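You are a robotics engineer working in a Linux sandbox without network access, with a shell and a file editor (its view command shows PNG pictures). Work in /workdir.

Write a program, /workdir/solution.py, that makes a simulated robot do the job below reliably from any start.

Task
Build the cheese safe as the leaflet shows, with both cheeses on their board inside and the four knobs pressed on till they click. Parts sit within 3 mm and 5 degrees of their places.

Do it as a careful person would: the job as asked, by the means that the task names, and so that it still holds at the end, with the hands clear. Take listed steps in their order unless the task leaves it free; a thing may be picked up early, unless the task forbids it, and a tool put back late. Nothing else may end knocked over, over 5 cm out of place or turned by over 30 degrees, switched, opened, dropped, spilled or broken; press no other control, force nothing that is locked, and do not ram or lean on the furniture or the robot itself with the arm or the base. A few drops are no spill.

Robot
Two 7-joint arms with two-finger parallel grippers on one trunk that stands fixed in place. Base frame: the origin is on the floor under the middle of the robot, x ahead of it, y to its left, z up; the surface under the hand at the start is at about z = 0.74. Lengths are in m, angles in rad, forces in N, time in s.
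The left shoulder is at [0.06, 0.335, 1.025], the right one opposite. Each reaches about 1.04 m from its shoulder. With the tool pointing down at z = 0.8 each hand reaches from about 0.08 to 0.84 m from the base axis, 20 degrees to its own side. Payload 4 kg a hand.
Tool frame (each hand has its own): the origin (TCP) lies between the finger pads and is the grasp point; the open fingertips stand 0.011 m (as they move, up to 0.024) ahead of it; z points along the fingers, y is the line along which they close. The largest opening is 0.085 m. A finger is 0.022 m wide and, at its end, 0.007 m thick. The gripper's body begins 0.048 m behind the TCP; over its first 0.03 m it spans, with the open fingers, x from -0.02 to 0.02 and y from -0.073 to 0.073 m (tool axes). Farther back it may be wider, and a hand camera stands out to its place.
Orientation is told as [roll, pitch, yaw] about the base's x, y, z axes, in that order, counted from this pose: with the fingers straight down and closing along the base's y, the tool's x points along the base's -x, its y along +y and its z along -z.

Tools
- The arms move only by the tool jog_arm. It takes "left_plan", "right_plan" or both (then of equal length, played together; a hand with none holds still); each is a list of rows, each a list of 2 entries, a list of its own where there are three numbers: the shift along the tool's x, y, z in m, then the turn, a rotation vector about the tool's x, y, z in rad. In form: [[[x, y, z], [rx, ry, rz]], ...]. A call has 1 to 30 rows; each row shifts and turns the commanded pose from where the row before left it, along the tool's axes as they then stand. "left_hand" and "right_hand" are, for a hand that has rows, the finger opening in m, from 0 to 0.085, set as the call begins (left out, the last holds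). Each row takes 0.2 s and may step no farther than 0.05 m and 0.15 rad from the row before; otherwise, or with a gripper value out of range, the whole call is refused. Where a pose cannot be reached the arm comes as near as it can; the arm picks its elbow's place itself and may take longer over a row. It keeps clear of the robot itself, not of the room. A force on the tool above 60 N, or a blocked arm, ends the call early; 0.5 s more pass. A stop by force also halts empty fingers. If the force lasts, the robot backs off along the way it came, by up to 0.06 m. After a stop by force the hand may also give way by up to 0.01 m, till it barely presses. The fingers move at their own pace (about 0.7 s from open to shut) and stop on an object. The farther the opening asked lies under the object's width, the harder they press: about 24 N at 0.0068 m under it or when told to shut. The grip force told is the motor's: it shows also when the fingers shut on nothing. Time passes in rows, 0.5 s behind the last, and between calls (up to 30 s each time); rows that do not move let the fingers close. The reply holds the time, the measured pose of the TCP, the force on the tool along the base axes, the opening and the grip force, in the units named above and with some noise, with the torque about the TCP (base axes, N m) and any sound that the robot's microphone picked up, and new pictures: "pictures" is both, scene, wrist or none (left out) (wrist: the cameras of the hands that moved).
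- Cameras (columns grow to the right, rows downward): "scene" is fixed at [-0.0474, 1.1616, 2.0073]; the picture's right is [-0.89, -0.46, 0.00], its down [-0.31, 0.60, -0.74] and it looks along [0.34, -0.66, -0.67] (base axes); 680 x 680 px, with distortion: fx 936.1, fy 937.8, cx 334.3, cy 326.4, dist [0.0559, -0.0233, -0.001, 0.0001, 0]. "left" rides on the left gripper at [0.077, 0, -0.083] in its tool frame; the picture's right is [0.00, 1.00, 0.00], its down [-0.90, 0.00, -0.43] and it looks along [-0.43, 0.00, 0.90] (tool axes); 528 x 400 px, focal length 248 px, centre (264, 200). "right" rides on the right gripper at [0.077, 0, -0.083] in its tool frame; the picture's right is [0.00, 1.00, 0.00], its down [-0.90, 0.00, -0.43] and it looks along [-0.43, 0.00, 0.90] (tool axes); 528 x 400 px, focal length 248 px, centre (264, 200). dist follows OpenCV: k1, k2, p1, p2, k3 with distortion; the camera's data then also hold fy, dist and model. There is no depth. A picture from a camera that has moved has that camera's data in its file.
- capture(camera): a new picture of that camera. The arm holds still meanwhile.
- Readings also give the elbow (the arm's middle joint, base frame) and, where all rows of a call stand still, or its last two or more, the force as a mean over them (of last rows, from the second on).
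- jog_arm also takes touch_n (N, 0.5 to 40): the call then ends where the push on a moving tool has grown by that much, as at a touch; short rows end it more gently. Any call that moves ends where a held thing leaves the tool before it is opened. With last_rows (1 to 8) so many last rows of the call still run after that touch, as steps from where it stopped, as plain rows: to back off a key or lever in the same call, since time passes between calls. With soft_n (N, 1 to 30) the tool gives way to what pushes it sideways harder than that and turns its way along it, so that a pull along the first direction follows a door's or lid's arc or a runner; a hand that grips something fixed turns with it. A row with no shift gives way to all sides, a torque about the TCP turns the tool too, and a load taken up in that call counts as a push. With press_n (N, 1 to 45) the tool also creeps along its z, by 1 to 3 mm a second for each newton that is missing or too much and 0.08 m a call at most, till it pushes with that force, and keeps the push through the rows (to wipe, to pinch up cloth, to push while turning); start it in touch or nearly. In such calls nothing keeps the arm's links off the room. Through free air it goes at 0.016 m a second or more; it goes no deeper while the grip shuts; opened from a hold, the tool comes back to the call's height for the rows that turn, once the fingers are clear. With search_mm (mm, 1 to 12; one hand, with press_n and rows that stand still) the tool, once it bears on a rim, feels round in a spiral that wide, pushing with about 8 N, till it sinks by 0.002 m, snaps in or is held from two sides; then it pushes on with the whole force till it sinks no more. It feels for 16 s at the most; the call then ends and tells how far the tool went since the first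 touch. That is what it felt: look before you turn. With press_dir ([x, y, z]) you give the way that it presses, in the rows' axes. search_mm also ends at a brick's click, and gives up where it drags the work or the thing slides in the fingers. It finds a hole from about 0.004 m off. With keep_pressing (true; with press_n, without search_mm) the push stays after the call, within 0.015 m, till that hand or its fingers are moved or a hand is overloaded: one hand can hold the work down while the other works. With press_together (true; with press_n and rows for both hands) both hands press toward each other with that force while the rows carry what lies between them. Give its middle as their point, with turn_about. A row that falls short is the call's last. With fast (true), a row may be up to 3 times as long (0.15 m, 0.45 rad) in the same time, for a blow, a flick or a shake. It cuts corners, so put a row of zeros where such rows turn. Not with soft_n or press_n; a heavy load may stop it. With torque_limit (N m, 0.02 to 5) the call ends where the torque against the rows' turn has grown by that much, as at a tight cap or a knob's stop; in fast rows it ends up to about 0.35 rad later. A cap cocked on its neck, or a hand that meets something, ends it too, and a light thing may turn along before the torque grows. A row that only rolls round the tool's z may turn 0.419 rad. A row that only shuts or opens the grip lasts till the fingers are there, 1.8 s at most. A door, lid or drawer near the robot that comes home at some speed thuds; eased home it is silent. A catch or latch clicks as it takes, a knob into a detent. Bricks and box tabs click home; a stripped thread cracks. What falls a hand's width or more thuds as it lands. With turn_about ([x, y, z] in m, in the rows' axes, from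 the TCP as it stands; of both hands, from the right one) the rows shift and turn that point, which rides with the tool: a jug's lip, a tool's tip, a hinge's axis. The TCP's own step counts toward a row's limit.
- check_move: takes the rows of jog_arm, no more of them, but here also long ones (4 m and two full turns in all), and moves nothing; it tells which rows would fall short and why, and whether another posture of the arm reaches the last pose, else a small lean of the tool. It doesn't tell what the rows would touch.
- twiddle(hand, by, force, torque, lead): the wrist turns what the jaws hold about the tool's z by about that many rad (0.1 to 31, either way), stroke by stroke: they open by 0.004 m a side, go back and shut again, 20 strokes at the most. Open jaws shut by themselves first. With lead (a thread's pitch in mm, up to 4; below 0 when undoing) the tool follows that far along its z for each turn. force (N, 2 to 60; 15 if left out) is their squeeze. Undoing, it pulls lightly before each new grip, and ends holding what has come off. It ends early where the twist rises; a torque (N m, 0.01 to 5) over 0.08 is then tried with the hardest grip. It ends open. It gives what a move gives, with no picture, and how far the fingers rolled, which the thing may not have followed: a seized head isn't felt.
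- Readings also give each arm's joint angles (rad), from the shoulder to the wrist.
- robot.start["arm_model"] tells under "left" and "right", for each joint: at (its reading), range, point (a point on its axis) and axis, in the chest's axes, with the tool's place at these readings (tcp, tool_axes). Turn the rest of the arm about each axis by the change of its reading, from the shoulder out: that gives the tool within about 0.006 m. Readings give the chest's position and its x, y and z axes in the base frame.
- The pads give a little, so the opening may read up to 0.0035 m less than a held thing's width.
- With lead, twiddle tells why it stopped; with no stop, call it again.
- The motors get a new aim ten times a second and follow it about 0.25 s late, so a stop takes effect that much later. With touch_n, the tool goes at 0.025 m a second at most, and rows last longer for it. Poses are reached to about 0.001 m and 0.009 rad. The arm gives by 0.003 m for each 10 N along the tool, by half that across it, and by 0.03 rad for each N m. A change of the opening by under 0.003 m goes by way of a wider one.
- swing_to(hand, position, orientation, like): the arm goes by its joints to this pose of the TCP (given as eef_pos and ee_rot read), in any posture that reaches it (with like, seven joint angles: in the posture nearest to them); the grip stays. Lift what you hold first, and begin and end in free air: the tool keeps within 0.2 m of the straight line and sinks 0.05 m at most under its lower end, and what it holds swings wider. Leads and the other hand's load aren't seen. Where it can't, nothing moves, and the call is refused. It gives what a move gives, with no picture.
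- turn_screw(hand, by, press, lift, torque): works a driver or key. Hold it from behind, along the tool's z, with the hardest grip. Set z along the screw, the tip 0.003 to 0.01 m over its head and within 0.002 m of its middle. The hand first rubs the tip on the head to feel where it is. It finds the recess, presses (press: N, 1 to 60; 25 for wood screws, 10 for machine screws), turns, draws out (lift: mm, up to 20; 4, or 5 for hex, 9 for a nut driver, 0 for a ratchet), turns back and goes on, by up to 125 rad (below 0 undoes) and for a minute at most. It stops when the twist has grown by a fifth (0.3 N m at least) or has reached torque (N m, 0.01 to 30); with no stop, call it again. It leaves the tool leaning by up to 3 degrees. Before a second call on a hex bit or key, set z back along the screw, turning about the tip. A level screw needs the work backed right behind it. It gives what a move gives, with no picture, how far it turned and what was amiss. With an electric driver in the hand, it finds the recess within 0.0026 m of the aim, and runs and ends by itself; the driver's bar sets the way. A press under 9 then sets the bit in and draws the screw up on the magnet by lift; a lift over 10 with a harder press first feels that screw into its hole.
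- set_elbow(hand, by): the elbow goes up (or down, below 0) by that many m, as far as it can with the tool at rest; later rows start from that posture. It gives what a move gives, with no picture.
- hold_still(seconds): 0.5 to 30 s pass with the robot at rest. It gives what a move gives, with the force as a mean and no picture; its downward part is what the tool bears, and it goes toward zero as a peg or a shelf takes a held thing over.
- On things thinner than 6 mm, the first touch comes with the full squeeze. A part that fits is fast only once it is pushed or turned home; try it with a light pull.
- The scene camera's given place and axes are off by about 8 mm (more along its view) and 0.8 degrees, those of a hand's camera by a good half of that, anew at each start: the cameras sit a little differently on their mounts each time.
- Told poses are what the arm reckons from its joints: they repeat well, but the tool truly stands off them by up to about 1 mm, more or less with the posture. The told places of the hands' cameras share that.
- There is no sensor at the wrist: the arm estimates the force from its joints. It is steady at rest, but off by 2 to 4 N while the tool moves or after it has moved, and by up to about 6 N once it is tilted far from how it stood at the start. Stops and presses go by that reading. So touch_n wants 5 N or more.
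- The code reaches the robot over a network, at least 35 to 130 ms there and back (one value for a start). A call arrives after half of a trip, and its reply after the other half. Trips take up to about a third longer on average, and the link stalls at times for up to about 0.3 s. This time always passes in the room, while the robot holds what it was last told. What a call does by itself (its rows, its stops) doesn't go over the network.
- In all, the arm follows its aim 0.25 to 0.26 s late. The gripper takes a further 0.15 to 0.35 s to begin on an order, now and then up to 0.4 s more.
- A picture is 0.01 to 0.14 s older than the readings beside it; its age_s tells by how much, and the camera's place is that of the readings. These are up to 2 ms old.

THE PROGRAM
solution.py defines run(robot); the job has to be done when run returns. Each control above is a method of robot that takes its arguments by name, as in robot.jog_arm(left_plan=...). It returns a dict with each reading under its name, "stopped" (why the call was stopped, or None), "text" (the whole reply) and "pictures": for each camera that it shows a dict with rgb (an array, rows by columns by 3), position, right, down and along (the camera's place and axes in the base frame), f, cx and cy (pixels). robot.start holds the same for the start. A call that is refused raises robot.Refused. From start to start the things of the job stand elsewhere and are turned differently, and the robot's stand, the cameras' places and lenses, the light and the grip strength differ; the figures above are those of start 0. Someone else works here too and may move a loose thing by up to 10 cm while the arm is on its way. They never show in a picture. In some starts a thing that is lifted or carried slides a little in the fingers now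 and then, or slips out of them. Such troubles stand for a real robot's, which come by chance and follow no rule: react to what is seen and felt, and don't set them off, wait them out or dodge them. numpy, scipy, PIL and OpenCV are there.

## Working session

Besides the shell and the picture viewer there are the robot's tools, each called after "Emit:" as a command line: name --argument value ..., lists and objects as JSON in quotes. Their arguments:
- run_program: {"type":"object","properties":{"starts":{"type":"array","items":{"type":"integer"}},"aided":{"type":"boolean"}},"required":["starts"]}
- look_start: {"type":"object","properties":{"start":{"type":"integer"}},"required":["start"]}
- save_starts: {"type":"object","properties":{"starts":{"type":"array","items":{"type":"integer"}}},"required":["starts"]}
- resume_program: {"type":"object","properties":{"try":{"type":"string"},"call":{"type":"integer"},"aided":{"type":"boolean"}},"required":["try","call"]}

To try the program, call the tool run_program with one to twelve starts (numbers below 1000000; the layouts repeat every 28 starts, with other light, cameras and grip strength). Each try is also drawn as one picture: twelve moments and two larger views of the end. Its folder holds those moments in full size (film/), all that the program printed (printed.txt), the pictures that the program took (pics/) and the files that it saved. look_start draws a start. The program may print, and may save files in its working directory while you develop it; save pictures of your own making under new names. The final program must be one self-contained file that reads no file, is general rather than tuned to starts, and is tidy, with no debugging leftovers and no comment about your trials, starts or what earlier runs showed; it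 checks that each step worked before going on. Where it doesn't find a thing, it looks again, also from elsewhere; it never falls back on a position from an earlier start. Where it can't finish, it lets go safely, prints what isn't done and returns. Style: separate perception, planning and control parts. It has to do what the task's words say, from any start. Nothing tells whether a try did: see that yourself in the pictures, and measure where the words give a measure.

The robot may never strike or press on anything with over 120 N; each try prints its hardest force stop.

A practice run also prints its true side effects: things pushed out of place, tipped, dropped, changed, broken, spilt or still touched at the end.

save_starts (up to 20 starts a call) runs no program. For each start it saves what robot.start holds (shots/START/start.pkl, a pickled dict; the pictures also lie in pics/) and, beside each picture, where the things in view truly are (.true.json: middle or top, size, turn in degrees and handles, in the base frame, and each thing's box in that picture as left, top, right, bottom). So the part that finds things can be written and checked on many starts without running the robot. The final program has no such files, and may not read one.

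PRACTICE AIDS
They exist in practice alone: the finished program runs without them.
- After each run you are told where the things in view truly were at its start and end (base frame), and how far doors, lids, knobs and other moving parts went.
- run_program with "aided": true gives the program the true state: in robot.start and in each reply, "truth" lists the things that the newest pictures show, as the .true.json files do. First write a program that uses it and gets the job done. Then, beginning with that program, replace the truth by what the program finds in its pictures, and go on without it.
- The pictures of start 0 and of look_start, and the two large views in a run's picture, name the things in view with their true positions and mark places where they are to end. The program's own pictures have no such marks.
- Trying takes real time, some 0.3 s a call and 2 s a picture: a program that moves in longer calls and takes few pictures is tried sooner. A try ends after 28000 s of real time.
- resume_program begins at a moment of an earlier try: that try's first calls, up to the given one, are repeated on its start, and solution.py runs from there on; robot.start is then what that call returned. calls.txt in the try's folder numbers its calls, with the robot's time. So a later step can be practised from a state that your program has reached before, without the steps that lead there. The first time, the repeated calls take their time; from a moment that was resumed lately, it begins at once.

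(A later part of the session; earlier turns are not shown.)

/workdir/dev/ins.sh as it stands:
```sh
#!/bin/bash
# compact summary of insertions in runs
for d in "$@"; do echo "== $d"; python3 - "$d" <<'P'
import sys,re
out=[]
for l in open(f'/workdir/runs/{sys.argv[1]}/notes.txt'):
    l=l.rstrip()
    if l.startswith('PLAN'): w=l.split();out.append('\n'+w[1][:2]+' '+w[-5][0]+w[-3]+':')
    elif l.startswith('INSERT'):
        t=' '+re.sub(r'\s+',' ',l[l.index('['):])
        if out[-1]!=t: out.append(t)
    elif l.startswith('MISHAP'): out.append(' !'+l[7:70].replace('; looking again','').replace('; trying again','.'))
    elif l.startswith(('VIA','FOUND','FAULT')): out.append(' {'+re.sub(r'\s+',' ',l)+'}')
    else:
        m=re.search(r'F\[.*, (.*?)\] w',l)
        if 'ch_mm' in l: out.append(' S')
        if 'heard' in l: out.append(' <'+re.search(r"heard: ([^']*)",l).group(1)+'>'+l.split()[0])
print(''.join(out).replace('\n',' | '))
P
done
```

Emit:
run_program --starts '[140,141,142,143,144,145,146,147,148,149,150,151]' --aided true

```text
start 140: the program ran to its end; ended at 396 s after 90 calls; force stops 0; side effects: none; picture: runs/026_start140/film.png
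truly, at the start (base frame, m): cheese safe base middle [0.496, -0.152, 0.757], turned -88.0 degrees; corner post middle [0.493, 0.169, 0.811], turned -94.0 degrees; corner post middle [0.489, 0.119, 0.811], turned -94.0 degrees; corner post middle [0.486, 0.069, 0.811], turned -94.0 degrees; corner post middle [0.483, 0.02, 0.811], turned -94.0 degrees; short gauze panel middle [0.561, -0.377, 0.792], turned -95.0 degrees; short gauze panel middle [0.601, -0.381, 0.792], turned -95.0 degrees; long gauze panel middle [0.641, -0.384, 0.792], turned -95.0 degrees; long gauze panel middle [0.681, -0.388, 0.792], turned -95.0 degrees; cheese board middle [0.66, -0.07, 0.758], turned 85.0 degrees; small goat cheese middle [0.845, -0.498, 0.755], turned 128.0 degrees; small goat cheese middle [0.7, -0.565, 0.755], turned 81.0 degrees; cheese safe roof middle [0.643, 0.127, 0.761], turned -85.0 degrees; wooden knob middle [0.852, 0.199, 0.753], turned -37.0 degrees; wooden knob middle [0.754, 0.292, 0.753], turned 162.0 degrees; wooden knob middle [0.595, 0.307, 0.753], turned 124.0 degrees
truly, at the end (base frame, m): cheese safe base middle [0.496, -0.152, 0.757], turned -88.0 degrees; corner post middle [0.493, 0.169, 0.811], turned -94.0 degrees; corner post middle [0.489, 0.119, 0.811], turned -94.0 degrees; corner post middle [0.486, 0.069, 0.811], turned -94.0 degrees; corner post middle [0.483, 0.02, 0.811], turned -94.0 degrees; short gauze panel middle [0.561, -0.377, 0.792], turned -95.0 degrees; short gauze panel middle [0.601, -0.381, 0.792], turned -95.0 degrees; long gauze panel middle [0.639, -0.384, 0.792], turned -95.0 degrees; long gauze panel middle [0.683, -0.388, 0.792], turned -95.0 degrees; cheese board middle [0.497, -0.152, 0.787], turned 92.0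 degrees; small goat cheese middle [0.845, -0.498, 0.755], turned 128.0 degrees; small goat cheese middle [0.655, -0.455, 0.789], turned 87.0 degrees; cheese safe roof middle [0.643, 0.127, 0.761], turned -85.0 degrees; wooden knob middle [0.754, 0.292, 0.753], turned 162.0 degrees; wooden knob middle [0.653, 0.399, 0.753], turned -153.0 degrees; wooden knob middle [0.595, 0.307, 0.753], turned 124.0 degrees
44 the cheese fell out of the fingers; looking again
89 not found: cheese
90 not in place: cheese, cheese, post, post, post, post, short panel, short panel, long panel, long panel, roof, knob, knob, knob, knob
90 calls 90 real 427 cpu 73

start 141: the program ran to its end; ended at 215 s after 37 calls; force stops 0; side effects: none; picture: runs/026_start141/film.png
truly, at the start (base frame, m): cheese safe base middle [0.692, -0.174, 0.757], turned 10.0 degrees; corner post middle [0.575, 0.221, 0.811], turned -90.0 degrees; corner post middle [0.575, 0.171, 0.811], turned -90.0 degrees; corner post middle [0.575, 0.121, 0.811], turned -90.0 degrees; corner post middle [0.574, 0.071, 0.811], turned -90.0 degrees; short gauze panel middle [0.694, -0.398, 0.792], turned -98.0 degrees; short gauze panel middle [0.734, -0.404, 0.792], turned -98.0 degrees; long gauze panel middle [0.774, -0.41, 0.792], turned -98.0 degrees; long gauze panel middle [0.813, -0.415, 0.792], turned -98.0 degrees; cheese board middle [0.509, -0.167, 0.758], turned 95.0 degrees; small goat cheese middle [0.722, -0.646, 0.755], turned 20.0 degrees; small goat cheese middle [0.505, -0.384, 0.755], turned -161.0 degrees; cheese safe roof middle [0.698, 0.089, 0.761], turned -89.0 degrees; wooden knob middle [0.578, -0.049, 0.753], turned 71.0 degrees; wooden knob middle [0.813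, 0.046, 0.753], turned -4.0 degrees; wooden knob middle [0.497, 0.102, 0.753], turned 6.0 degrees
truly, at the end (base frame, m): cheese safe base middle [0.692, -0.174, 0.757], turned 10.0 degrees; corner post middle [0.575, 0.221, 0.811], turned -90.0 degrees; corner post middle [0.575, 0.171, 0.811], turned -90.0 degrees; corner post middle [0.575, 0.121, 0.811], turned -90.0 degrees; corner post middle [0.574, 0.071, 0.811], turned -90.0 degrees; cheese board middle [0.509, -0.167, 0.758], turned 95.0 degrees; small goat cheese middle [0.722, -0.646, 0.755], turned 20.0 degrees; small goat cheese middle [0.505, -0.384, 0.755], turned -161.0 degrees; cheese safe roof middle [0.698, 0.089, 0.761], turned -89.0 degrees; wooden knob middle [0.578, -0.049, 0.753], turned 71.0 degrees; wooden knob middle [0.497, 0.102, 0.753], turned 6.0 degrees; wooden knob middle [0.508, 0.176, 0.753], turned -110.0 degrees
36 not found: post rack
37 not in place: board, cheese, post, short panel, long panel, roof, knob
37 calls 37 real 324 cpu 82

start 142: the program ran to its end; ended at 1453 s after 435 calls; force stops 0; side effects: none; picture: runs/026_start142/film.png
truly, at the start (base frame, m): cheese safe base middle [0.612, -0.201, 0.757], turned -149.0 degrees; corner post middle [0.509, 0.12, 0.811], turned -96.0 degrees; corner post middle [0.503, 0.071, 0.811], turned -96.0 degrees; corner post middle [0.498, 0.021, 0.811], turned -96.0 degrees; corner post middle [0.493, -0.029, 0.811], turned -96.0 degrees; short gauze panel middle [0.595, -0.438, 0.792], turned -89.0 degrees; short gauze panel middle [0.635, -0.437, 0.792], turned -89.0 degrees; long gauze panel middle [0.675, -0.437, 0.792], turned -89.0 degrees; long gauze panel middle [0.715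, -0.437, 0.792], turned -89.0 degrees; cheese board middle [0.479, -0.502, 0.758], turned -44.0 degrees; small goat cheese middle [0.648, -0.64, 0.755], turned 114.0 degrees; small goat cheese middle [0.455, -0.37, 0.755], turned 135.0 degrees; cheese safe roof middle [0.719, 0.06, 0.761], turned -81.0 degrees; wooden knob middle [0.409, 0.039, 0.753], turned 75.0 degrees; wooden knob middle [0.673, 0.203, 0.753], turned 47.0 degrees; wooden knob middle [0.867, 0.132, 0.753], turned -115.0 degrees
truly, at the end (base frame, m): cheese safe base middle [0.612, -0.201, 0.757], turned -149.0 degrees; corner post middle [0.709, -0.207, 0.816], turned 122.0 degrees; corner post middle [0.651, -0.112, 0.816], turned -149.0 degrees; corner post middle [0.515, -0.195, 0.816], turned -58.0 degrees; corner post middle [0.573, -0.291, 0.816], turned 31.0 degrees; short gauze panel middle [0.68, -0.16, 0.813], turned -59.0 degrees; short gauze panel middle [0.591, -0.438, 0.771], turned -90.0 degrees; long gauze panel middle [0.675, -0.437, 0.792], turned -89.0 degrees; long gauze panel middle [0.715, -0.437, 0.792], turned -89.0 degrees; cheese board middle [0.613, -0.201, 0.787], turned 31.0 degrees; small goat cheese middle [0.583, -0.219, 0.793], turned -116.0 degrees; small goat cheese middle [0.64, -0.183, 0.793], turned 166.0 degrees; cheese safe roof middle [0.719, 0.06, 0.761], turned -81.0 degrees; wooden knob middle [0.409, 0.039, 0.753], turned 75.0 degrees; wooden knob middle [0.673, 0.203, 0.753], turned 47.0 degrees; wooden knob middle [0.867, 0.132, 0.753], turned -115.0 degrees
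54 the cheese fell out of the fingers; looking again
136 the post fell out of the fingers; looking again
197 the short panel fell out of the fingers; looking again
240 the panel rack isn't where it was; looking again
278 the fingers missed the short panel; looking again
296 the fingers missed the short panel; looking again
333 the fingers missed the short panel; looking again
351 the fingers missed the short panel; looking again
370 the fingers missed the short panel; looking again
406 the fingers missed the short panel; looking again
424 the fingers missed the short panel; looking again
433 giving up on a short panel
435 not in place: short panel, long panel, long panel, roof, knob, knob, knob, knob
435 calls 435 real 1156 cpu 117

start 143: the program ran to its end; ended at 1285 s after 371 calls; force stops 0; side effects: none; picture: runs/026_start143/film.png
truly, at the start (base frame, m): cheese safe base middle [0.617, -0.151, 0.757], turned -87.0 degrees; corner post middle [0.443, 0.149, 0.811], turned -76.0 degrees; corner post middle [0.456, 0.1, 0.811], turned -76.0 degrees; corner post middle [0.468, 0.052, 0.811], turned -76.0 degrees; corner post middle [0.48, 0.003, 0.811], turned -76.0 degrees; short gauze panel middle [0.54, -0.364, 0.792], turned -93.0 degrees; short gauze panel middle [0.58, -0.366, 0.792], turned -93.0 degrees; long gauze panel middle [0.62, -0.368, 0.792], turned -93.0 degrees; long gauze panel middle [0.66, -0.37, 0.792], turned -93.0 degrees; cheese board middle [0.427, -0.319, 0.758], turned 152.0 degrees; small goat cheese middle [0.556, -0.559, 0.755], turned 3.0 degrees; small goat cheese middle [0.771, -0.558, 0.755], turned -121.0 degrees; cheese safe roof middle [0.632, 0.139, 0.761], turned -78.0 degrees; wooden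 knob middle [0.452, 0.292, 0.753], turned 76.0 degrees; wooden knob middle [0.471, 0.211, 0.753], turned -70.0 degrees; wooden knob middle [0.636, 0.363, 0.753], turned -140.0 degrees
truly, at the end (base frame, m): cheese safe base middle [0.617, -0.151, 0.757], turned -87.0 degrees; corner post middle [0.677, -0.228, 0.816], turned 93.0 degrees; corner post middle [0.669, -0.068, 0.816], turned -177.0 degrees; corner post middle [0.557, -0.073, 0.816], turned -88.0 degrees; corner post middle [0.565, -0.233, 0.816], turned 3.0 degrees; short gauze panel middle [0.54, -0.364, 0.792], turned 87.0 degrees; short gauze panel middle [0.579, -0.366, 0.792], turned -93.0 degrees; long gauze panel middle [0.62, -0.368, 0.792], turned -93.0 degrees; long gauze panel middle [0.66, -0.37, 0.792], turned -93.0 degrees; cheese board middle [0.618, -0.151, 0.787], turned 93.0 degrees; small goat cheese middle [0.619, -0.184, 0.793], turned 95.0 degrees; small goat cheese middle [0.617, -0.118, 0.793], turned -13.0 degrees; cheese safe roof middle [0.632, 0.139, 0.761], turned -78.0 degrees; wooden knob middle [0.452, 0.292, 0.753], turned 76.0 degrees; wooden knob middle [0.471, 0.211, 0.753], turned -70.0 degrees; wooden knob middle [0.636, 0.363, 0.753], turned -140.0 degrees
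26 the board fell out of the fingers; looking again
108 the post fell out of the fingers; looking again
173 the short panel fell out of the fingers; looking again
238 the short panel fell out of the fingers; looking again
267 the fingers missed the short panel; looking again
298 the right arm refused a move: it found no way there; nothing moved; trying again
300 the right arm refused a move: it found no way there; nothing moved; trying again
302 the right arm refused a move: it found no way there; nothing moved; trying again
314 the short panel can't be put in; looking again
370 not found: short panel
371 not in place: short panel, short panel, long panel, long panel, roof, knob, knob, knob, knob
371 calls 371 real 1052 cpu 118

start 144: the program ran to its end; ended at 685 s after 188 calls; force stops 0; side effects: none; picture: runs/026_start144/film.png
truly, at the start (base frame, m): cheese safe base middle [0.493, -0.034, 0.757], turned 5.0 degrees; corner post middle [0.494, 0.304, 0.811], turned -115.0 degrees; corner post middle [0.473, 0.259, 0.811], turned -115.0 degrees; corner post middle [0.452, 0.213, 0.811], turned -115.0 degrees; corner post middle [0.431, 0.168, 0.811], turned -115.0 degrees; short gauze panel middle [0.599, -0.247, 0.792], turned -79.0 degrees; short gauze panel middle [0.638, -0.239, 0.792], turned -79.0 degrees; long gauze panel middle [0.678, -0.232, 0.792], turned -79.0 degrees; long gauze panel middle [0.717, -0.224, 0.792], turned -79.0 degrees; cheese board middle [0.478, -0.283, 0.758], turned -138.0 degrees; small goat cheese middle [0.617, -0.501, 0.755], turned -75.0 degrees; small goat cheese middle [0.614, -0.384, 0.755], turned 4.0 degrees; cheese safe roof middle [0.637, 0.251, 0.761], turned -91.0 degrees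; wooden knob middle [0.773, 0.468, 0.753], turned -56.0 degrees; wooden knob middle [0.423, 0.392, 0.753], turned 165.0 degrees; wooden knob middle [0.787, 0.37, 0.753], turned 156.0 degrees
truly, at the end (base frame, m): cheese safe base middle [0.493, -0.034, 0.757], turned 5.0 degrees; corner post middle [0.577, -0.084, 0.816], turned 95.0 degrees; corner post middle [0.472, 0.259, 0.811], turned -114.0 degrees; corner post middle [0.539, 0.07, 0.803], turned -161.0 degrees; corner post middle [0.431, 0.168, 0.811], turned -114.0 degrees; short gauze panel middle [0.599, -0.247, 0.792], turned -79.0 degrees; short gauze panel middle [0.638, -0.239, 0.792], turned -79.0 degrees; long gauze panel middle [0.678, -0.232, 0.792], turned -79.0 degrees; long gauze panel middle [0.717, -0.224, 0.792], turned -79.0 degrees; cheese board middle [0.493, -0.034, 0.787], turned -175.0 degrees; small goat cheese middle [0.525, -0.031, 0.793], turned -40.0 degrees; small goat cheese middle [0.458, -0.037, 0.793], turned 83.0 degrees; cheese safe roof middle [0.637, 0.251, 0.761], turned -91.0 degrees; wooden knob middle [0.773, 0.468, 0.753], turned -56.0 degrees; wooden knob middle [0.423, 0.392, 0.753], turned 165.0 degrees; wooden knob middle [0.787, 0.37, 0.753], turned 156.0 degrees
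73 the post fell out of the fingers; looking again
98 the post needs a closer look; looking again
141 the post fell out of the fingers; looking again
187 not found: post
188 not in place: post, post, post, short panel, short panel, long panel, long panel, roof, knob, knob, knob, knob
188 calls 188 real 636 cpu 69

start 145: the program ran to its end; ended at 867 s after 267 calls; force stops 0; side effects: none; picture: runs/026_start145/film.png
truly, at the start (base frame, m): cheese safe base middle [0.442, -0.137, 0.757], turned -179.0 degrees; corner post middle [0.428, 0.241, 0.811], turned -84.0 degrees; corner post middle [0.434, 0.191, 0.811], turned -84.0 degrees; corner post middle [0.439, 0.141, 0.811], turned -84.0 degrees; corner post middle [0.444, 0.092, 0.811], turned -84.0 degrees; short gauze panel middle [0.519, -0.359, 0.792], turned -77.0 degrees; short gauze panel middle [0.558, -0.35, 0.792], turned -77.0 degrees; long gauze panel middle [0.597, -0.341, 0.792], turned -77.0 degrees; long gauze panel middle [0.636, -0.332, 0.792], turned -77.0 degrees; cheese board middle [0.632, -0.543, 0.758], turned -139.0 degrees; small goat cheese middle [0.386, -0.541, 0.755], turned -28.0 degrees; small goat cheese middle [0.738, -0.42, 0.755], turned -28.0 degrees; cheese safe roof middle [0.586, 0.191, 0.761], turned -84.0 degrees; wooden knob middle [0.507, 0.356, 0.753], turned 40.0 degrees; wooden knob middle [0.613, 0.343, 0.753], turned 143.0 degrees; wooden knob middle [0.528, 0.036, 0.753], turned -59.0 degrees
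truly, at the end (base frame, m): cheese safe base middle [0.442, -0.137, 0.757], turned -179.0 degrees; corner post middle [0.522, -0.192, 0.816], turned 91.0 degrees; corner post middle [0.52, -0.079, 0.816], turned -179.0 degrees; corner post middle [0.361, -0.083, 0.816], turned -90.0 degrees; corner post middle [0.363, -0.195, 0.816], turned 2.0 degrees; short gauze panel middle [0.521, -0.136, 0.813], turned 91.0 degrees; short gauze panel middle [0.361, -0.139, 0.813], turned 91.0 degrees; long gauze panel middle [0.545, -0.288, 0.812], turned -49.0 degrees; long gauze panel middle [0.636, -0.332, 0.792], turned -77.0 degrees; cheese board middle [0.442, -0.137, 0.787], turned -179.0 degrees; small goat cheese middle [0.407, -0.138, 0.793], turned 20.0 degrees; small goat cheese middle [0.475, -0.137, 0.793], turned -12.0 degrees; cheese safe roof middle [0.586, 0.191, 0.761], turned -84.0 degrees; wooden knob middle [0.507, 0.356, 0.753], turned 40.0 degrees; wooden knob middle [0.613, 0.343, 0.753], turned 143.0 degrees; wooden knob middle [0.532, 0.061, 0.753], turned -73.0 degrees
55 the cheese slipped out; looking again
98 the post fell out of the fingers; looking again
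221 the long panel fell out of the fingers; looking again
266 not found: long panel
267 not in place: long panel, long panel, roof, knob, knob, knob, knob
267 calls 267 real 788 cpu 80

start 146: the program ran to its end; ended at 458 s after 112 calls; force stops 0; side effects: none; picture: runs/026_start146/film.png
truly, at the start (base frame, m): cheese safe base middle [0.582, -0.146, 0.757], turned 83.0 degrees; corner post middle [0.517, 0.218, 0.811], turned -95.0 degrees; corner post middle [0.512, 0.168, 0.811], turned -95.0 degrees; corner post middle [0.508, 0.119, 0.811], turned -95.0 degrees; corner post middle [0.503, 0.069, 0.811], turned -95.0 degrees; short gauze panel middle [0.602, -0.371, 0.792], turned -90.0 degrees; short gauze panel middle [0.642, -0.371, 0.792], turned -90.0 degrees; long gauze panel middle [0.682, -0.371, 0.792], turned -90.0 degrees; long gauze panel middle [0.722, -0.371, 0.792], turned -90.0 degrees; cheese board middle [0.475, -0.372, 0.758], turned -126.0 degrees; small goat cheese middle [0.613, -0.597, 0.755], turned 148.0 degrees; small goat cheese middle [0.828, -0.538, 0.755], turned -100.0 degrees; cheese safe roof middle [0.656, 0.199, 0.761], turned 102.0 degrees; wooden knob middle [0.78, 0.345, 0.753], turned 114.0 degrees; wooden knob middle [0.792, 0.111, 0.753], turned 47.0 degrees; wooden knob middle [0.917, 0.113, 0.753], turned 70.0 degrees
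truly, at the end (base frame, m): cheese safe base middle [0.582, -0.146, 0.757], turned 83.0 degrees; corner post middle [0.517, 0.218, 0.811], turned -95.0 degrees; corner post middle [0.512, 0.168, 0.811], turned -95.0 degrees; corner post middle [0.508, 0.119, 0.811], turned -95.0 degrees; corner post middle [0.503, 0.069, 0.811], turned -95.0 degrees; short gauze panel middle [0.602, -0.371, 0.792], turned -90.0 degrees; short gauze panel middle [0.642, -0.371, 0.792], turned -90.0 degrees; long gauze panel middle [0.682, -0.371, 0.792], turned -90.0 degrees; long gauze panel middle [0.722, -0.371, 0.792], turned -90.0 degrees; cheese board middle [0.583, -0.146, 0.787], turned -97.0 degrees; small goat cheese middle [0.587, -0.112, 0.793], turned -114.0 degrees; small goat cheese middle [0.828, -0.538, 0.755], turned -100.0 degrees; cheese safe roof middle [0.656, 0.199, 0.761], turned 102.0 degrees; wooden knob middle [0.78, 0.345, 0.753], turned 114.0 degrees; wooden knob middle [0.792, 0.111, 0.753], turned 47.0 degrees; wooden knob middle [0.917, 0.113, 0.753], turned 70.0 degrees
26 the board fell out of the fingers; looking again
74 no cheese can be brought to its place; looking again
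74 no cheese can be brought to its place; looking again
74 no cheese can be brought to its place; looking again
74 no cheese can be brought to its place; looking again
93 no cheese can be brought to its place; looking again
93 no cheese can be brought to its place; looking again
93 no cheese can be brought to its place; looking again
111 no cheese can be brought to its place; looking again
111 no cheese can be brought to its place; looking again
111 giving up on a cheese
112 not in place: cheese, post, post, post, post, short panel, short panel, long panel, long panel, roof, knob, knob, knob, knob
112 calls 112 real 454 cpu 53

start 147: the program ran to its end; ended at 1297 s after 411 calls; force stops 0; side effects: none; picture: runs/026_start147/film.png
truly, at the start (base frame, m): cheese safe base middle [0.652, -0.229, 0.757], turned -177.0 degrees; corner post middle [0.504, 0.1, 0.811], turned -118.0 degrees; corner post middle [0.481, 0.056, 0.811], turned -118.0 degrees; corner post middle [0.457, 0.012, 0.811], turned -118.0 degrees; corner post middle [0.434, -0.032, 0.811], turned -118.0 degrees; short gauze panel middle [0.555, -0.444, 0.792], turned -109.0 degrees; short gauze panel middle [0.593, -0.458, 0.792], turned -109.0 degrees; long gauze panel middle [0.631, -0.471, 0.792], turned -109.0 degrees; long gauze panel middle [0.668, -0.484, 0.792], turned -109.0 degrees; cheese board middle [0.441, -0.237, 0.758], turned -79.0 degrees; small goat cheese middle [0.754, -0.67, 0.755], turned 119.0 degrees; small goat cheese middle [0.451, -0.355, 0.755], turned 173.0 degrees; cheese safe roof middle [0.713, 0.091, 0.761], turned 2.0 degrees; wooden knob middle [0.726, 0.314, 0.753], turned -168.0 degrees; wooden knob middle [0.566, 0.314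, 0.753], turned 45.0 degrees; wooden knob middle [0.518, 0.203, 0.753], turned 56.0 degrees
truly, at the end (base frame, m): cheese safe base middle [0.652, -0.229, 0.757], turned -177.0 degrees; corner post middle [0.57, -0.176, 0.817], turned -87.0 degrees; corner post middle [0.575, -0.288, 0.816], turned 3.0 degrees; short gauze panel middle [0.573, -0.232, 0.813], turned -87.0 degrees; long gauze panel middle [0.655, -0.284, 0.813], turned -177.0 degrees; cheese safe roof middle [0.652, -0.228, 0.88], turned 3.0 degrees; wooden knob middle [0.569, -0.176, 0.882], turned 150.0 degrees; wooden knob middle [0.575, -0.288, 0.882], turned 17.0 degrees; wooden knob middle [0.73, -0.169, 0.882], turned -16.0 degrees; wooden knob middle [0.735, -0.281, 0.882], turned -173.0 degrees; panel holder middle [0.612, -0.464, 0.754], turned -109.0 degrees
56 the cheese fell out of the fingers; looking again
82 the cheese fell out of the fingers; looking again
114 the cheese isn't to be made out in the hand; trying again
118 the cheese isn't to be made out in the hand; trying again
122 the cheese isn't to be made out in the hand; trying again
125 the left arm refused a move: it found no way there; nothing moved; trying again
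127 the left arm refused a move: it found no way there; nothing moved; trying again
129 the left arm refused a move: it found no way there; nothing moved; trying again
133 the cheese can't be put in; looking again
196 the post fell out of the fingers; looking again
411 the cheese safe is built
411 calls 411 real 1223 cpu 204

start 148: the program ran to its end; ended at 951 s after 298 calls; force stops 0; side effects: none; picture: runs/026_start148/film.png
truly, at the start (base frame, m): cheese safe base middle [0.673, -0.156, 0.757], turned -91.0 degrees; corner post middle [0.525, 0.181, 0.811], turned -105.0 degrees; corner post middle [0.513, 0.133, 0.811], turned -105.0 degrees; corner post middle [0.5, 0.085, 0.811], turned -105.0 degrees; corner post middle [0.487, 0.036, 0.811], turned -105.0 degrees; short gauze panel middle [0.604, -0.41, 0.792], turned -82.0 degrees; short gauze panel middle [0.644, -0.405, 0.792], turned -82.0 degrees; long gauze panel middle [0.683, -0.399, 0.792], turned -82.0 degrees; long gauze panel middle [0.723, -0.394, 0.792], turned -82.0 degrees; cheese board middle [0.495, -0.381, 0.758], turned -49.0 degrees; small goat cheese middle [0.503, -0.559, 0.755], turned -130.0 degrees; small goat cheese middle [0.76, -0.574, 0.755], turned -43.0 degrees; cheese safe roof middle [0.699, 0.084, 0.761], turned 86.0 degrees; wooden knob middle [0.618, 0.243, 0.753], turned -179.0 degrees; wooden knob middle [0.815, 0.19, 0.753], turned -3.0 degrees; wooden knob middle [0.744, 0.318, 0.753], turned 67.0 degrees
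truly, at the end (base frame, m): cheese safe base middle [0.673, -0.156, 0.757], turned -91.0 degrees; corner post middle [0.73, -0.077, 0.816], turned 180.0 degrees; corner post middle [0.728, -0.236, 0.817], turned 90.0 degrees; corner post middle [0.618, -0.076, 0.816], turned -91.0 degrees; corner post middle [0.616, -0.235, 0.816], turned -1.0 degrees; short gauze panel middle [0.673, -0.076, 0.813], turned -1.0 degrees; short gauze panel middle [0.673, -0.236, 0.813], turned 0.0 degrees; long gauze panel middle [0.729, -0.156, 0.813], turned -90.0 degrees; long gauze panel middle [0.675, -0.277, 0.775], turned 0.0 degrees; cheese board middle [0.673, -0.156, 0.787], turned -91.0 degrees; small goat cheese middle [0.673, -0.191, 0.793], turned 161.0 degrees; small goat cheese middle [0.674, -0.123, 0.793], turned 62.0 degrees; cheese safe roof middle [0.699, 0.084, 0.761], turned 86.0 degrees; wooden knob middle [0.618, 0.243, 0.753], turned -179.0 degrees; wooden knob middle [0.815, 0.19, 0.753], turned -3.0 degrees; wooden knob middle [0.744, 0.318, 0.753], turned 67.0 degrees
20 the board isn't where it was; looking again
70 the cheese fell out of the fingers; looking again
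243 the long panel fell out of the fingers; looking again
297 not found: long panel
298 not in place: long panel, roof, knob, knob, knob, knob
298 calls 298 real 932 cpu 109

start 149: the program ran to its end; ended at 1184 s after 357 calls; force stops 0; side effects: none; picture: runs/026_start149/film.png
truly, at the start (base frame, m): cheese safe base middle [0.611, -0.113, 0.757], turned 84.0 degrees; corner post middle [0.431, 0.241, 0.811], turned -86.0 degrees; corner post middle [0.434, 0.191, 0.811], turned -86.0 degrees; corner post middle [0.438, 0.141, 0.811], turned -86.0 degrees; corner post middle [0.442, 0.091, 0.811], turned -86.0 degrees; short gauze panel middle [0.59, -0.335, 0.792], turned -90.0 degrees; short gauze panel middle [0.63, -0.335, 0.792], turned -90.0 degrees; long gauze panel middle [0.67, -0.335, 0.792], turned -90.0 degrees; long gauze panel middle [0.71, -0.335, 0.792], turned -90.0 degrees; cheese board middle [0.448, -0.36, 0.758], turned -170.0 degrees; small goat cheese middle [0.789, -0.523, 0.755], turned -105.0 degrees; small goat cheese middle [0.621, -0.499, 0.755], turned 13.0 degrees; cheese safe roof middle [0.626, 0.111, 0.761], turned 167.0 degrees; wooden knob middle [0.699, 0.291, 0.753], turned 115.0 degrees; wooden knob middle [0.666, 0.353, 0.753], turned -111.0 degrees; wooden knob middle [0.49, 0.339, 0.753], turned 56.0 degrees
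truly, at the end (base frame, m): cheese safe base middle [0.611, -0.113, 0.757], turned 84.0 degrees; corner post middle [0.659, -0.198, 0.816], turned 84.0 degrees; corner post middle [0.563, -0.028, 0.816], turned -96.0 degrees; corner post middle [0.547, -0.187, 0.816], turned -6.0 degrees; short gauze panel middle [0.602, -0.192, 0.813], turned -6.0 degrees; long gauze panel middle [0.666, -0.118, 0.813], turned -96.0 degrees; long gauze panel middle [0.555, -0.107, 0.813], turned -96.0 degrees; cheese board middle [0.611, -0.113, 0.787], turned -96.0 degrees; small goat cheese middle [0.607, -0.147, 0.793], turned -20.0 degrees; cheese safe roof middle [0.614, -0.05, 0.898], turned 110.0 degrees; wooden knob middle [0.699, 0.291, 0.753], turned 115.0 degrees; wooden knob middle [0.666, 0.353, 0.753], turned -111.0 degrees; wooden knob middle [0.49, 0.339, 0.753], turned 56.0 degrees; wooden knob middle [0.391, 0.376, 0.753], turned -137.0 degrees
42 the cheese fell out of the fingers; looking again
67 the cheese stands otherwise than was thought; looking again
101 the cheese needs a closer look; looking again
277 the long panel caught on a post; trying again
286 the long panel caught on a post; trying again
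312 the roof fell out of the fingers; looking again
356 not found: roof
357 not in place: roof, knob, knob, knob, knob
357 calls 357 real 1181 cpu 242

start 150: the program ran to its end; ended at 1575 s after 496 calls; force stops 0; side effects: none; picture: runs/026_start150/film.png
truly, at the start (base frame, m): cheese safe base middle [0.574, -0.156, 0.757], turned 150.0 degrees; corner post middle [0.494, 0.197, 0.811], turned -89.0 degrees; corner post middle [0.495, 0.147, 0.811], turned -89.0 degrees; corner post middle [0.496, 0.097, 0.811], turned -89.0 degrees; corner post middle [0.497, 0.047, 0.811], turned -89.0 degrees; short gauze panel middle [0.621, -0.432, 0.792], turned -84.0 degrees; short gauze panel middle [0.661, -0.428, 0.792], turned -84.0 degrees; long gauze panel middle [0.701, -0.423, 0.792], turned -84.0 degrees; long gauze panel middle [0.741, -0.419, 0.792], turned -84.0 degrees; cheese board middle [0.43, -0.531, 0.758], turned -106.0 degrees; small goat cheese middle [0.456, -0.358, 0.755], turned 23.0 degrees; small goat cheese middle [0.573, -0.689, 0.755], turned -91.0 degrees; cheese safe roof middle [0.627, 0.101, 0.761], turned -88.0 degrees; wooden knob middle [0.8, 0.23, 0.753], turned -143.0 degrees; wooden knob middle [0.797, 0.158, 0.753], turned 178.0 degrees; wooden knob middle [0.814, 0.288, 0.753], turned 29.0 degrees
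truly, at the end (base frame, m): cheese safe base middle [0.574, -0.156, 0.757], turned 150.0 degrees; corner post middle [0.671, -0.147, 0.816], turned 150.0 degrees; corner post middle [0.615, -0.244, 0.816], turned 59.0 degrees; corner post middle [0.533, -0.067, 0.816], turned -120.0 degrees; corner post middle [0.477, -0.165, 0.816], turned -30.0 degrees; short gauze panel middle [0.72, -0.267, 0.743], turned 18.0 degrees; short gauze panel middle [0.643, -0.195, 0.813], turned 60.0 degrees; long gauze panel middle [0.682, -0.459, 0.792], turned -84.0 degrees; long gauze panel middle [0.721, -0.454, 0.792], turned -83.0 degrees; cheese board middle [0.574, -0.155, 0.787], turned -30.0 degrees; small goat cheese middle [0.545, -0.139, 0.793], turned 9.0 degrees; small goat cheese middle [0.603, -0.172, 0.793], turned -61.0 degrees; cheese safe roof middle [0.627, 0.101, 0.761], turned -88.0 degrees; wooden knob middle [0.8, 0.23, 0.753], turned -143.0 degrees; wooden knob middle [0.797, 0.158, 0.753], turned 178.0 degrees; wooden knob middle [0.814, 0.288, 0.753], turned 29.0 degrees
20 the board isn't where it was; looking again
90 the post fell out of the fingers; looking again
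134 the post needs a closer look; looking again
223 the short panel fell out of the fingers; looking again
250 the fingers missed the short panel; looking again
267 the fingers missed the short panel; looking again
295 the left arm refused a move: it found no way there; nothing moved; looking again
317 the fingers missed the short panel; looking again
334 the fingers missed the short panel; looking again
350 the fingers missed the short panel; looking again
397 the fingers missed the short panel; looking again
416 the fingers missed the short panel; looking again
432 the fingers missed the short panel; looking again
468 the fingers missed the short panel; looking again
487 the fingers missed the short panel; looking again
494 giving up on a short panel
496 not in place: short panel, long panel, long panel, roof, knob, knob, knob, knob
496 calls 496 real 1237 cpu 122

start 151: the program ran to its end; ended at 580 s after 148 calls; force stops 0; side effects: none; picture: runs/026_start151/film.png
truly, at the start (base frame, m): cheese safe base middle [0.476, -0.045, 0.757], turned 179.0 degrees; corner post middle [0.459, 0.238, 0.811], turned -97.0 degrees; corner post middle [0.454, 0.188, 0.811], turned -97.0 degrees; corner post middle [0.448, 0.138, 0.811], turned -97.0 degrees; corner post middle [0.442, 0.089, 0.811], turned -97.0 degrees; short gauze panel middle [0.582, -0.343, 0.792], turned -87.0 degrees; short gauze panel middle [0.622, -0.341, 0.792], turned -87.0 degrees; long gauze panel middle [0.662, -0.338, 0.792], turned -87.0 degrees; long gauze panel middle [0.702, -0.336, 0.792], turned -87.0 degrees; cheese board middle [0.399, -0.243, 0.758], turned -64.0 degrees; small goat cheese middle [0.511, -0.21, 0.755], turned -125.0 degrees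; small goat cheese middle [0.457, -0.412, 0.755], turned -75.0 degrees; cheese safe roof middle [0.594, 0.198, 0.761], turned -90.0 degrees; wooden knob middle [0.55, 0.406, 0.753], turned 145.0 degrees; wooden knob middle [0.381, 0.089, 0.753], turned -78.0 degrees; wooden knob middle [0.752, 0.156, 0.753], turned -63.0 degrees
truly, at the end (base frame, m): cheese safe base middle [0.476, -0.045, 0.757], turned 179.0 degrees; corner post middle [0.459, 0.238, 0.811], turned -97.0 degrees; corner post middle [0.531, 0.055, 0.803], turned -159.0 degrees; corner post middle [0.448, 0.138, 0.811], turned -97.0 degrees; corner post middle [0.442, 0.089, 0.811], turned -97.0 degrees; short gauze panel middle [0.582, -0.343, 0.792], turned -87.0 degrees; short gauze panel middle [0.622, -0.341, 0.792], turned -87.0 degrees; long gauze panel middle [0.662, -0.338, 0.792], turned -87.0 degrees; long gauze panel middle [0.702, -0.336, 0.792], turned -87.0 degrees; cheese board middle [0.476, -0.046, 0.787], turned -1.0 degrees; small goat cheese middle [0.442, -0.045, 0.793], turned -126.0 degrees; small goat cheese middle [0.508, -0.046, 0.793], turned -46.0 degrees; cheese safe roof middle [0.594, 0.198, 0.761], turned -90.0 degrees; wooden knob middle [0.55, 0.406, 0.753], turned 145.0 degrees; wooden knob middle [0.381, 0.089, 0.753], turned -78.0 degrees; wooden knob middle [0.752, 0.156, 0.753], turned -63.0 degrees
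27 the board fell out of the fingers; looking again
103 the post fell out of the fingers; looking again
147 not found: post
148 not in place: post, post, post, post, short panel, short panel, long panel, long panel, roof, knob, knob, knob, knob
148 calls 148 real 533 cpu 64
```

```bash
cd /workdir/dev
cat d1.py; export OMP_NUM_THREADS=1; timeout 300 python d1.py 026_start141 026_start146
```

```text
# offline discover on logged surveys, compared with the truth at the start
from lib import *
import sys
from p1 import NAMES
def truth_of(run):
    o=load_log(run)[0][2];tr=o.get('truth')
    if tr: return tr['things'] if isinstance(tr,dict) else tr
    return truth(int(run.split('start')[1])%28)
def discover(run):
    S=pics(run)[:8];views,cams=views_of(S);B=Bench();missing=B.discover(views);return B,views,missing
def report(run,B,views,missing):
    out=[]
    for t in truth_of(run):
        n=NAMES[t['name']];c=np.array(t['centre']);m=min(B.named(n),key=lambda x:np.linalg.norm(x.centre-c),default=None)
        if m is None: out.append(n+' none');continue
        d=np.linalg.norm((m.centre-c)[:2])*1e3;s=m.shape.symmetry;a=abs(wrapped(s*(yaw_of(m.pose)-t['yaw']*DEG)))/max(s,1)/DEG
        if d>3 or a>3: out.append(f'{n} {d:.0f}mm {a:.0f}deg')
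    sup=' '.join(f"{t.name[:2]}{fit(B.family(t),views,B.besides(*B.family(t)),t.pose,UNMOVED).support*100:.0f}" for t in B.things if not t.holder)
    print(run,missing,out,sup,flush=True)
if __name__=='__main__':
    for run in sys.argv[1:]: report(run,*discover(run))
026_start141 ['post rack'] ['post none', 'post none', 'post none', 'post none'] ba68 ro76 pa65 bo65 le73 ch61 ch64 kn77 kn78 kn80 kn76
026_start146 [] [] ba79 ro86 pa73 bo72 po78 le77 ch67 ch66 kn89 kn89 kn91 kn90
```

```bash
cd /workdir/dev; cat util.py; ./ins.sh 026_start14{0,2,3,4,5,7,8,9} 026_start15{0,1} | sed 's/FOUND/F/g;s/fallen //g;s/holder //g' | cut -c1-1500
```

```text
import pickle,numpy as np,cv2
def shots(run):
    L=pickle.load(open(f'/workdir/runs/{run}/log.pkl','rb'));out=[]
    for e in L:
        for k,p in (e['out'].get('pictures') or {}).items():
            out.append(dict(tag=e['tag'],side=k,pic=p,out=e['out']))
    return out
def show(ims,name='a',cols=2,scale=1,gamma=0.8,labels=None):
    o=[]
    for i,im in enumerate(ims):
        im=(255*(im/255.)**gamma).astype(np.uint8)
        im=cv2.resize(np.ascontiguousarray(im[...,::-1]),None,fx=scale,fy=scale,interpolation=cv2.INTER_CUBIC)
        cv2.putText(im,str(labels[i] if labels is not None else i),(4,18),0,0.6,(0,0,255),2);o.append(im)
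    H=max(x.shape[0] for x in o);W=max(x.shape[1] for x in o)
    o=[cv2.copyMakeBorder(x,0,H-x.shape[0],0,W-x.shape[1],0) for x in o]
    while len(o)%cols:o.append(o[0]*0)
    cv2.imwrite(f'/workdir/dev/{name}.png',np.vstack([np.hstack(o[i:i+cols]) for i in range(0,len(o),cols)]))
import glob
def rundir(run):
    return glob.glob(f'/workdir/runs/{int(run):03d}_*')[0] if str(run).isdigit() else f'/workdir/runs/{run}'
def load_log(run):
    L=pickle.load(open(rundir(run)+'/log.pkl','rb'))
    for e in L:
        if isinstance(e[2],dict):
            for p in (e[2].get('pictures') or {}).values():
                if 'png' in p: p['rgb']=cv2.imdecode(p.pop('png'),1)
    return L
def pics(run):
    return [dict(n=e[3],side=k,pic=p,out=e[2]) for e in load_log(run)[1:] if isinstance(e[2],dict) for k,p in (e[2].get('pictures') or {}).items()]
== 026_start140
 {FAULTS {'random': [3, 1], 'knob 1': 'drop', 'cheese 1': 'drop', 'short panel 1': 'drop', 'knob 2': 'slide'}} | bo r0: [-0.1 -0. 0.2] | ch r0: {FAULT drop at 5/24} !the cheese fell out of the fingers {F cheese False [ 0.621 -0.418 0.756] tilt 0 False None} {F cheese False [ 0.621 -0.418 0.756] tilt 0 False None} {F cheese False [ 0.621 -0.418 0.756] tilt 0 False None} !not found: cheese !not in place: cheese, cheese, post, post, post, post, short pan
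== 026_start142
 {FAULTS {'random': [3, 1], 'post 4': 'drop', 'cheese 2': 'drop', 'short panel 2': 'drop', 'long panel 2': 'slide'}} | bo r0: [0.3 0.5 0.2] | ch r0: [-0.1 0.6 0.4] | ch r0: {FAULT drop at 4/24} !the cheese fell out of the fingers {F cheese True [ 0.633 -0.547 0.753] tilt 0 False None} {F cheese True [ 0.633 -0.547 0.753] tilt 0 False None} | ch r-5: [-0.1 0.1 0.5] | po r0: [ 0.5 0.4 -0.1] | po r0: [ 0.3 0.3 -0. ] | po r0: [-0.4 -0.2 -0.4] | po r0: {FAULT drop at 8/13} !the post fell out of the fingers {F post True [ 0.507 -0.147 0.77 ] tilt 66 True None} | po r0: {VIA base [ 0.515 -0.195 0.752] tilt 0.0 giver left pitch 80 cost 0.06h42 pinch 0 at [0.62 0.16 0.8 ]} [-0.7 0.3 -1.1] | sh r0: [-0.4 0.3 0.4] | sh r0: {FAULT drop at 0/15} !the short panel fell out of the fingers {F short panel True [ 0.56 -0.43 0.783] tilt 0 False None} {F short panel False [ 0.56 -0.43 0.783] tilt 0 False None} {F short panel True [ 0.636 -0.437 0.791] tilt 0 False panel rack} | sh r0: !the panel rack isn't where it was {F short panel True [ 0.591 -0.438 0.77 ] tilt 89 True None} | sh l-30: {VIA base [ 0.543 -0.243 0.768] tilt 0.0 giver right pitch 0 cost 0.82h6 pinch 1 at [0.6 0.1 0.81]} !the fingers missed the short panel {F short panel True [ 0.59 -0.438 0.77 ] tilt 89 True None} | sh l-30: {VIA base [ 0.542 -0.243 0.768] tilt 0.0 giver right pitch 0 cost 0.82h6 pinch 1 at [0.6 0.1 0.81]} !the fingers missed the short panel {F short panel True [ 0.59 -0.438 0.77 ] tilt 89 True None} | sh l-30: 
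== 026_start143
 {FAULTS {'random': [3, 1], 'post 2': 'drop', 'board 1': 'drop', 'short panel 1': 'drop', 'knob 3': 'slide'}} | bo r0: {FAULT drop at 11/17} !the board fell out of the fingers {F board True [ 0.506 -0.201 0.773] tilt 27 True None} {F board True [ 0.506 -0.201 0.772] tilt 27 True None} | bo r-15: [ 0.2 -0.2 0.6] | ch r0: [ 0.1 -0.4 0.3] | ch r5: [ 0.5 -0. 0.1] | po r0: [ 0.1 -0.7 1. ] | po r0: {FAULT drop at 9/19} <thud>108 !the post fell out of the fingers {F post True [ 0.607 -0.013 0.752] tilt 90 True None} | po r0: {VIA base [ 0.669 -0.069 0.754] tilt 0.0 giver left pitch 90 cost 0.39h42 pinch 0 at [0.62 0.04 0.81]} [-0.6 0.9 1.6] | po r0: [0. 0.3 0.8] | po r0: [0.3 0.1 0.2] | sh r0: {FAULT drop at 11/15} !the short panel fell out of the fingers {F short panel False [ 0.621 -0.231 0.785] tilt 0 False None} {F short panel False [ 0.621 -0.231 0.785] tilt 0 False None} {F short panel True [ 0.514 -0.369 0.769] tilt 67 True None} {F short panel True [ 0.515 -0.368 0.767] tilt 71 True None} | sh r0: {VIA base [ 0.621 -0.23 0.77 ] tilt 0.0 giver left pitch 90 cost 1.65h25 pinch 1 at [0.57 0.15 0.84]} !the short panel fell out of the fingers {F short panel True [ 0.624 -0.008 0.719] tilt 24 True None} {F short panel True [ 0.61 -0.028 0.767] tilt 65 True None} | sh r0: {VIA base [ 0.62 -0.231 0.77 ] tilt 0.0 giver left pitch -90 cost 1.51h25 pinch 1 at [0.52 0.15 0.83]} !the fingers missed the short panel {F short panel True [ 0.61 -0.03 0.766] tilt 68 True None} | sh r0: {VIA b
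== 026_start144
 {FAULTS {'random': [3, 1], 'knob 1': 'drop', 'post 4': 'drop', 'post 1': 'drop', 'post 3': 'slide'}} | bo r0: [-0.7 -0.1 0.5] | ch r0: [-0.1 -0. 0.5] | ch r0: [-0.1 -0. 0.7] | po l0: {FAULT drop at 10/25} !the post fell out of the fingers {F post True [0.491 0.11 0.751] tilt 90 True None} | po r-90: {VIA None [ 0.481 -0.197 0.752] tilt 1.6} [0.5 0.1 1.9] !the post needs a closer look {F post True [ 0.47 -0.26 0.752] tilt 90 True None} | po l0: {VIA base [ 0.576 -0.083 0.755] tilt 0.0 giver right pitch -80 cost 0.18h43 pinch 0 at [0.62 0.08 0.8 ]} {FAULT slide 17 0.03} [-0.1 -0. 0.5] | po r0: {FAULT drop at 10/15} !the post fell out of the fingers {F post False [0.566 0.028 0.805] tilt 0 False None} {F post False [0.566 0.028 0.805] tilt 0 False None} {F post False [0.566 0.028 0.805] tilt 0 False None} !not found: post !not in place: post, post, post, short panel, short panel, long 
== 026_start145
 {FAULTS {'random': [3, 1], 'knob 3': 'drop', 'post 2': 'drop', 'long panel 1': 'drop', 'post 3': 'slide'}} | bo r0: [-0.5 0.4 0.4] | ch r0: [-0.2 -0.2 0.5] | ch r0: !the cheese slipped out {F cheese True [ 0.389 -0.536 0.755] tilt 0 False None} | ch r0: [ 0.3 -0.1 0.4] | po r0: [ 0.4 -0.1 0.7] | po r0: {FAULT drop at 13/19} <thud>98 !the post fell out of the fingers {F post True [0.552 0.039 0.753] tilt 89 True None} {F post True [0.552 0.039 0.752] tilt 90 True None} | po l0: {VIA base [ 0.521 -0.081 0.753] tilt 0.0 giver right pitch 90 cost 0.23h42 pinch 0 at [0.62 0.08 0.81]} {FAULT slide 9 0.10} [0.4 0. 0.7] | po l0: [ 0.3 -0.3 -0.1] | po r0: [-0.4 -0.2 0.7] | sh r0: [ 0.5 -0.1 0.8] | sh r0: [-0.3 -0.6 -0.1] | lo r0: {FAULT drop at 3/14} !the long panel fell out of the fingers {F knob True [ 0.523 -0.08 0.781] tilt 89 True None} {F long panel False [ 0.514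 -0.262 0.784] tilt 0 False None} {F long panel False [ 0.514 -0.262 0.784] tilt 0 False None} {F long panel False [ 0.514 -0.262 0.784] tilt 0 False None} !not found: long panel !not in place: long panel, long panel, roof, knob, knob, knob, k
== 026_start147
 {FAULTS {'random': [3, 1], 'post 2': 'drop', 'cheese 2': 'drop', 'cheese 1': 'drop', 'long panel 2': 'slide'}} | bo r0: [ 0.7 -0. 0.8] | ch r0: {FAULT drop at 9/16} !the cheese fell out of the fingers {F cheese True [ 0.694 -0.35 0.761] tilt 74 True None} {F cheese True [ 0.694 -0.349 0.76 ] tilt 75 True None} | ch r80: {VIA None [ 0.548 -0.046 0.759] tilt 1.3} {FAULT drop at 10/19} !the cheese fell out of the fingers {F knob True [ 0.667 -0.03 0.753] tilt 0 False None} {F cheese True [ 0.751 -0.102 0.755] tilt 0 False None} {F cheese True [ 0.743 -0.099 0.761] tilt 80 True None} | ch l-40: {VIA None [ 0.55 -0.04 0.74] tilt 0.0} !the cheese isn't to be made out in the hand. !the cheese isn't to be made out in the hand. !the cheese isn't to be made out in the hand. !the left arm refused a move: it found no way there; nothing mov !the left arm refused a move: it found no way there; nothing mov !the left arm refused a move: it found no way there; nothing mov !the cheese can't be put in {F cheese True [ 0.551 -0.043 0.754] tilt 0 False None} | ch r0: [-0.1 0.3 0.7] | ch r10: [0.3 0. 0.3] | po r0: [ 0.8 -0.5 1.1] | po r0: {FAULT drop at 11/21} !the post fell out of the fingers {F knob True [ 0.68 -0.018 0.753] tilt 0 False None} {F post True [ 0.695 -0.081 0.751] tilt 90 True None} | po r0: {VIA base [ 0.729 -0.17 0.753] tilt 0.0 giver left pitch 80 cost 0.19h41 pinch 0 at [0.62 0.04 0.81]} [ 0.8 -0.1 0.4] | po r0: [ 0.7 -0.3 0.7] | po r0: [ 0.4 0.7 -0.1] | sh r-10: [ 0.6 -0. -0.
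== 026_start148
 {FAULTS {'random': [3, 1], 'long panel 2': 'drop', 'cheese 1': 'drop', 'board 1': 'drop', 'post 4': 'slide'}} | bo r0: !the board isn't where it was {F board True [ 0.472 -0.453 0.757] tilt 0 False None} {F board True [ 0.669 -0.156 0.781] tilt 2 False base} {F knob False [0.898 0.053 0.752] tilt 0 False None} {F board True [ 0.472 -0.455 0.758] tilt 0 False None} | bo r0: [ 0. -0.2 0.7] | ch r0: {FAULT drop at 6/26} <thud>70 !the cheese fell out of the fingers {F cheese True [ 0.56 -0.404 0.753] tilt 0 False None} | ch r5: [ 0.6 -0.2 0.8] | ch r-5: [-0.1 0.1 0.6] | po r5: [0.3 0.5 0.3] | po r0: [ 0.2 -0.8 1. ] | po r0: [-0.2 0.6 1. ] | po r0: {FAULT slide 15 0.15} [ 0.8 -0.2 -2. ] | sh r0: [-0. 0.4 0.8] | sh r0: [0.4 0.1 1.4] | lo r-15: [0.4 0.8 0.4] | lo r0: {FAULT drop at 7/25} !the long panel fell out of the fingers {F knob True [ 0.606 -0.229 0.765] tilt 91 True None} {F long panel True [ 0.434 -0.064 0.785] tilt 75 True None} {F knob False [ 0.606 -0.229 0.765] tilt 91 True None} {F long panel False [ 0.434 -0.064 0.785] tilt 75 True None} {F long panel False [ 0.434 -0.064 0.785] tilt 75 True None} {F long panel False [ 0.434 -0.064 0.785] tilt 75 True None} !not found: long panel !not in place: long panel, roof, knob, knob, knob, knob
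== 026_start149
 {FAULTS {'random': [3, 1], 'knob 3': 'drop', 'roof 1': 'drop', 'cheese 1': 'drop', 'cheese 2': 'slide'}} | bo r0: [-0.1 -0.2 0.3] | ch r0: {FAULT drop at 5/24} !the cheese fell out of the fingers {F cheese True [ 0.539 -0.572 0.756] tilt 0 False None} {F cheese True [ 0.544 -0.565 0.76 ] tilt 79 True None} | ch r40: {VIA None [ 0.45 -0.02 0.741] tilt 0.0} !the cheese stands otherwise than was thought | ch r40: {VIA None [ 0.45 -0.02 0.741] tilt 0.0} [-0.3 1. 0.9] | ch l0: [ 0.2 -0.2 2.4] !the cheese needs a closer look {F cheese True [ 0.614 -0.079 0.795] tilt 2 False base} | ch r10: [-0.2 0.2 0.5] | po r0: [-0. 0.3 -0.2] | po r0: [ 0.9 -0.5 0.9] | po r0: [-0.4 0.2 0.6] | po r0: [0.1 0.7 0.3] | sh r0: [-0.3 -0.1 1.5] | sh r0: [-0.2 0.8 1.4] | lo r0: [ 0.3 -0. 1.4] | lo r0: !the long panel caught on a post. !the long panel caught on a post. [-0.4 0.5 0.4] | ro r5: {FAULT drop at 12/18} !the roof fell out of the fingers {F short panel False [ 0.619 -0.034 0.814] tilt 0 False base} {F long panel False [ 0.667 -0.118 0.813] tilt 0 False base} {F long panel False [ 0.556 -0.107 0.814] tilt 0 False base} {F post False [ 0.564 -0.028 0.817] tilt 0 False base} {F post False [ 0.675 -0.039 0.817] tilt 0 False base} {F cheese False [ 0.608 -0.147 0.793] tilt 0 False base} {F cheese False [ 0.615 -0.08 0.796] tilt 2 False base} {F roof False [ 0.613 -0.097 0.762] tilt 0 False None} {F short panel False [ 0.619 -0.034 0.814] tilt 0 False base} {F post False [ 0.564 -0.028 0.817] tilt 0 
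== 026_start150
 {FAULTS {'random': [3, 1], 'knob 4': 'drop', 'post 1': 'drop', 'short panel 1': 'drop', 'knob 3': 'slide'}} | bo r0: !the board isn't where it was {F board True [ 0.445 -0.621 0.758] tilt 0 False None} {F board True [ 0.444 -0.621 0.758] tilt 0 False None} | bo r0: [0.5 0.2 0.5] | ch r0: [ 0.5 -0.1 0.6] | ch r0: [ 0.2 -0.3 0.6] | po r0: {FAULT drop at 14/25} !the post fell out of the fingers {F post True [ 0.704 -0.055 0.751] tilt 90 True None} {F post True [ 0.704 -0.055 0.75 ] tilt 90 True None} | po r0: {VIA base [ 0.671 -0.148 0.753] tilt 0.0 giver left pitch -80 cost 0.22h43 pinch 0 at [0.62 0.04 0.81]} [-0.7 -0.2 -5.7] !the post needs a closer look {F post True [ 0.68 -0.127 0.78 ] tilt 90 True None} | po l15: {VIA base [ 0.671 -0.148 0.753] tilt 0.0 giver right pitch 90 cost 0.41h42 pinch 0 at [ 0.62 -0.04 0.83]} [ 0.3 -0.1 0.4] | po r0: [ 0.5 -0.4 -0.3] | po r0: [ 0.6 0.7 -0.6] | po r0: [-0.3 -0.2 -0.2] | sh r0: {FAULT drop at 14/22} <thud>223 !the short panel fell out of the fingers {F short panel True [ 0.671 -0.307 0.761] tilt 74 True None} {F short panel True [ 0.671 -0.307 0.761] tilt 74 True None} | sh r-90: {VIA None [ 0.493 -0.355 0.773] tilt 1.8} !the fingers missed the short panel {F short panel True [ 0.682 -0.287 0.76 ] tilt 88 True None} | sh r0: {VIA None [0.615 0.284 0.761] tilt 1.6} !the fingers missed the short panel {F short panel True [ 0.718 -0.278 0.743] tilt 90 True None} | sh r0: [0.8 0.1 0.3] {VIA slide panel rack [-0.02 -0.035 0. ]} !the left
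== 026_start151
 {FAULTS {'random': [3, 1], 'long panel 1': 'drop', 'post 1': 'drop', 'board 1': 'drop', 'short panel 2': 'slide'}} | bo l0: {FAULT drop at 3/13} !the board fell out of the fingers {F board True [ 0.428 -0.187 0.758] tilt 0 False None} {F board True [ 0.428 -0.187 0.758] tilt 0 False None} | bo l0: [ 0. -0.3 0.2] | ch r0: [-0.1 -0.7 0.5] | ch r0: [0.6 0.2 0.6] | po r0: {FAULT drop at 11/16} !the post fell out of the fingers {F post False [0.557 0.009 0.804] tilt 0 False None} {F post False [0.557 0.009 0.804] tilt 0 False None} {F post False [0.557 0.009 0.804] tilt 0 False None} !not found: post !not in place: post, post, post, post, short panel, short panel,
```

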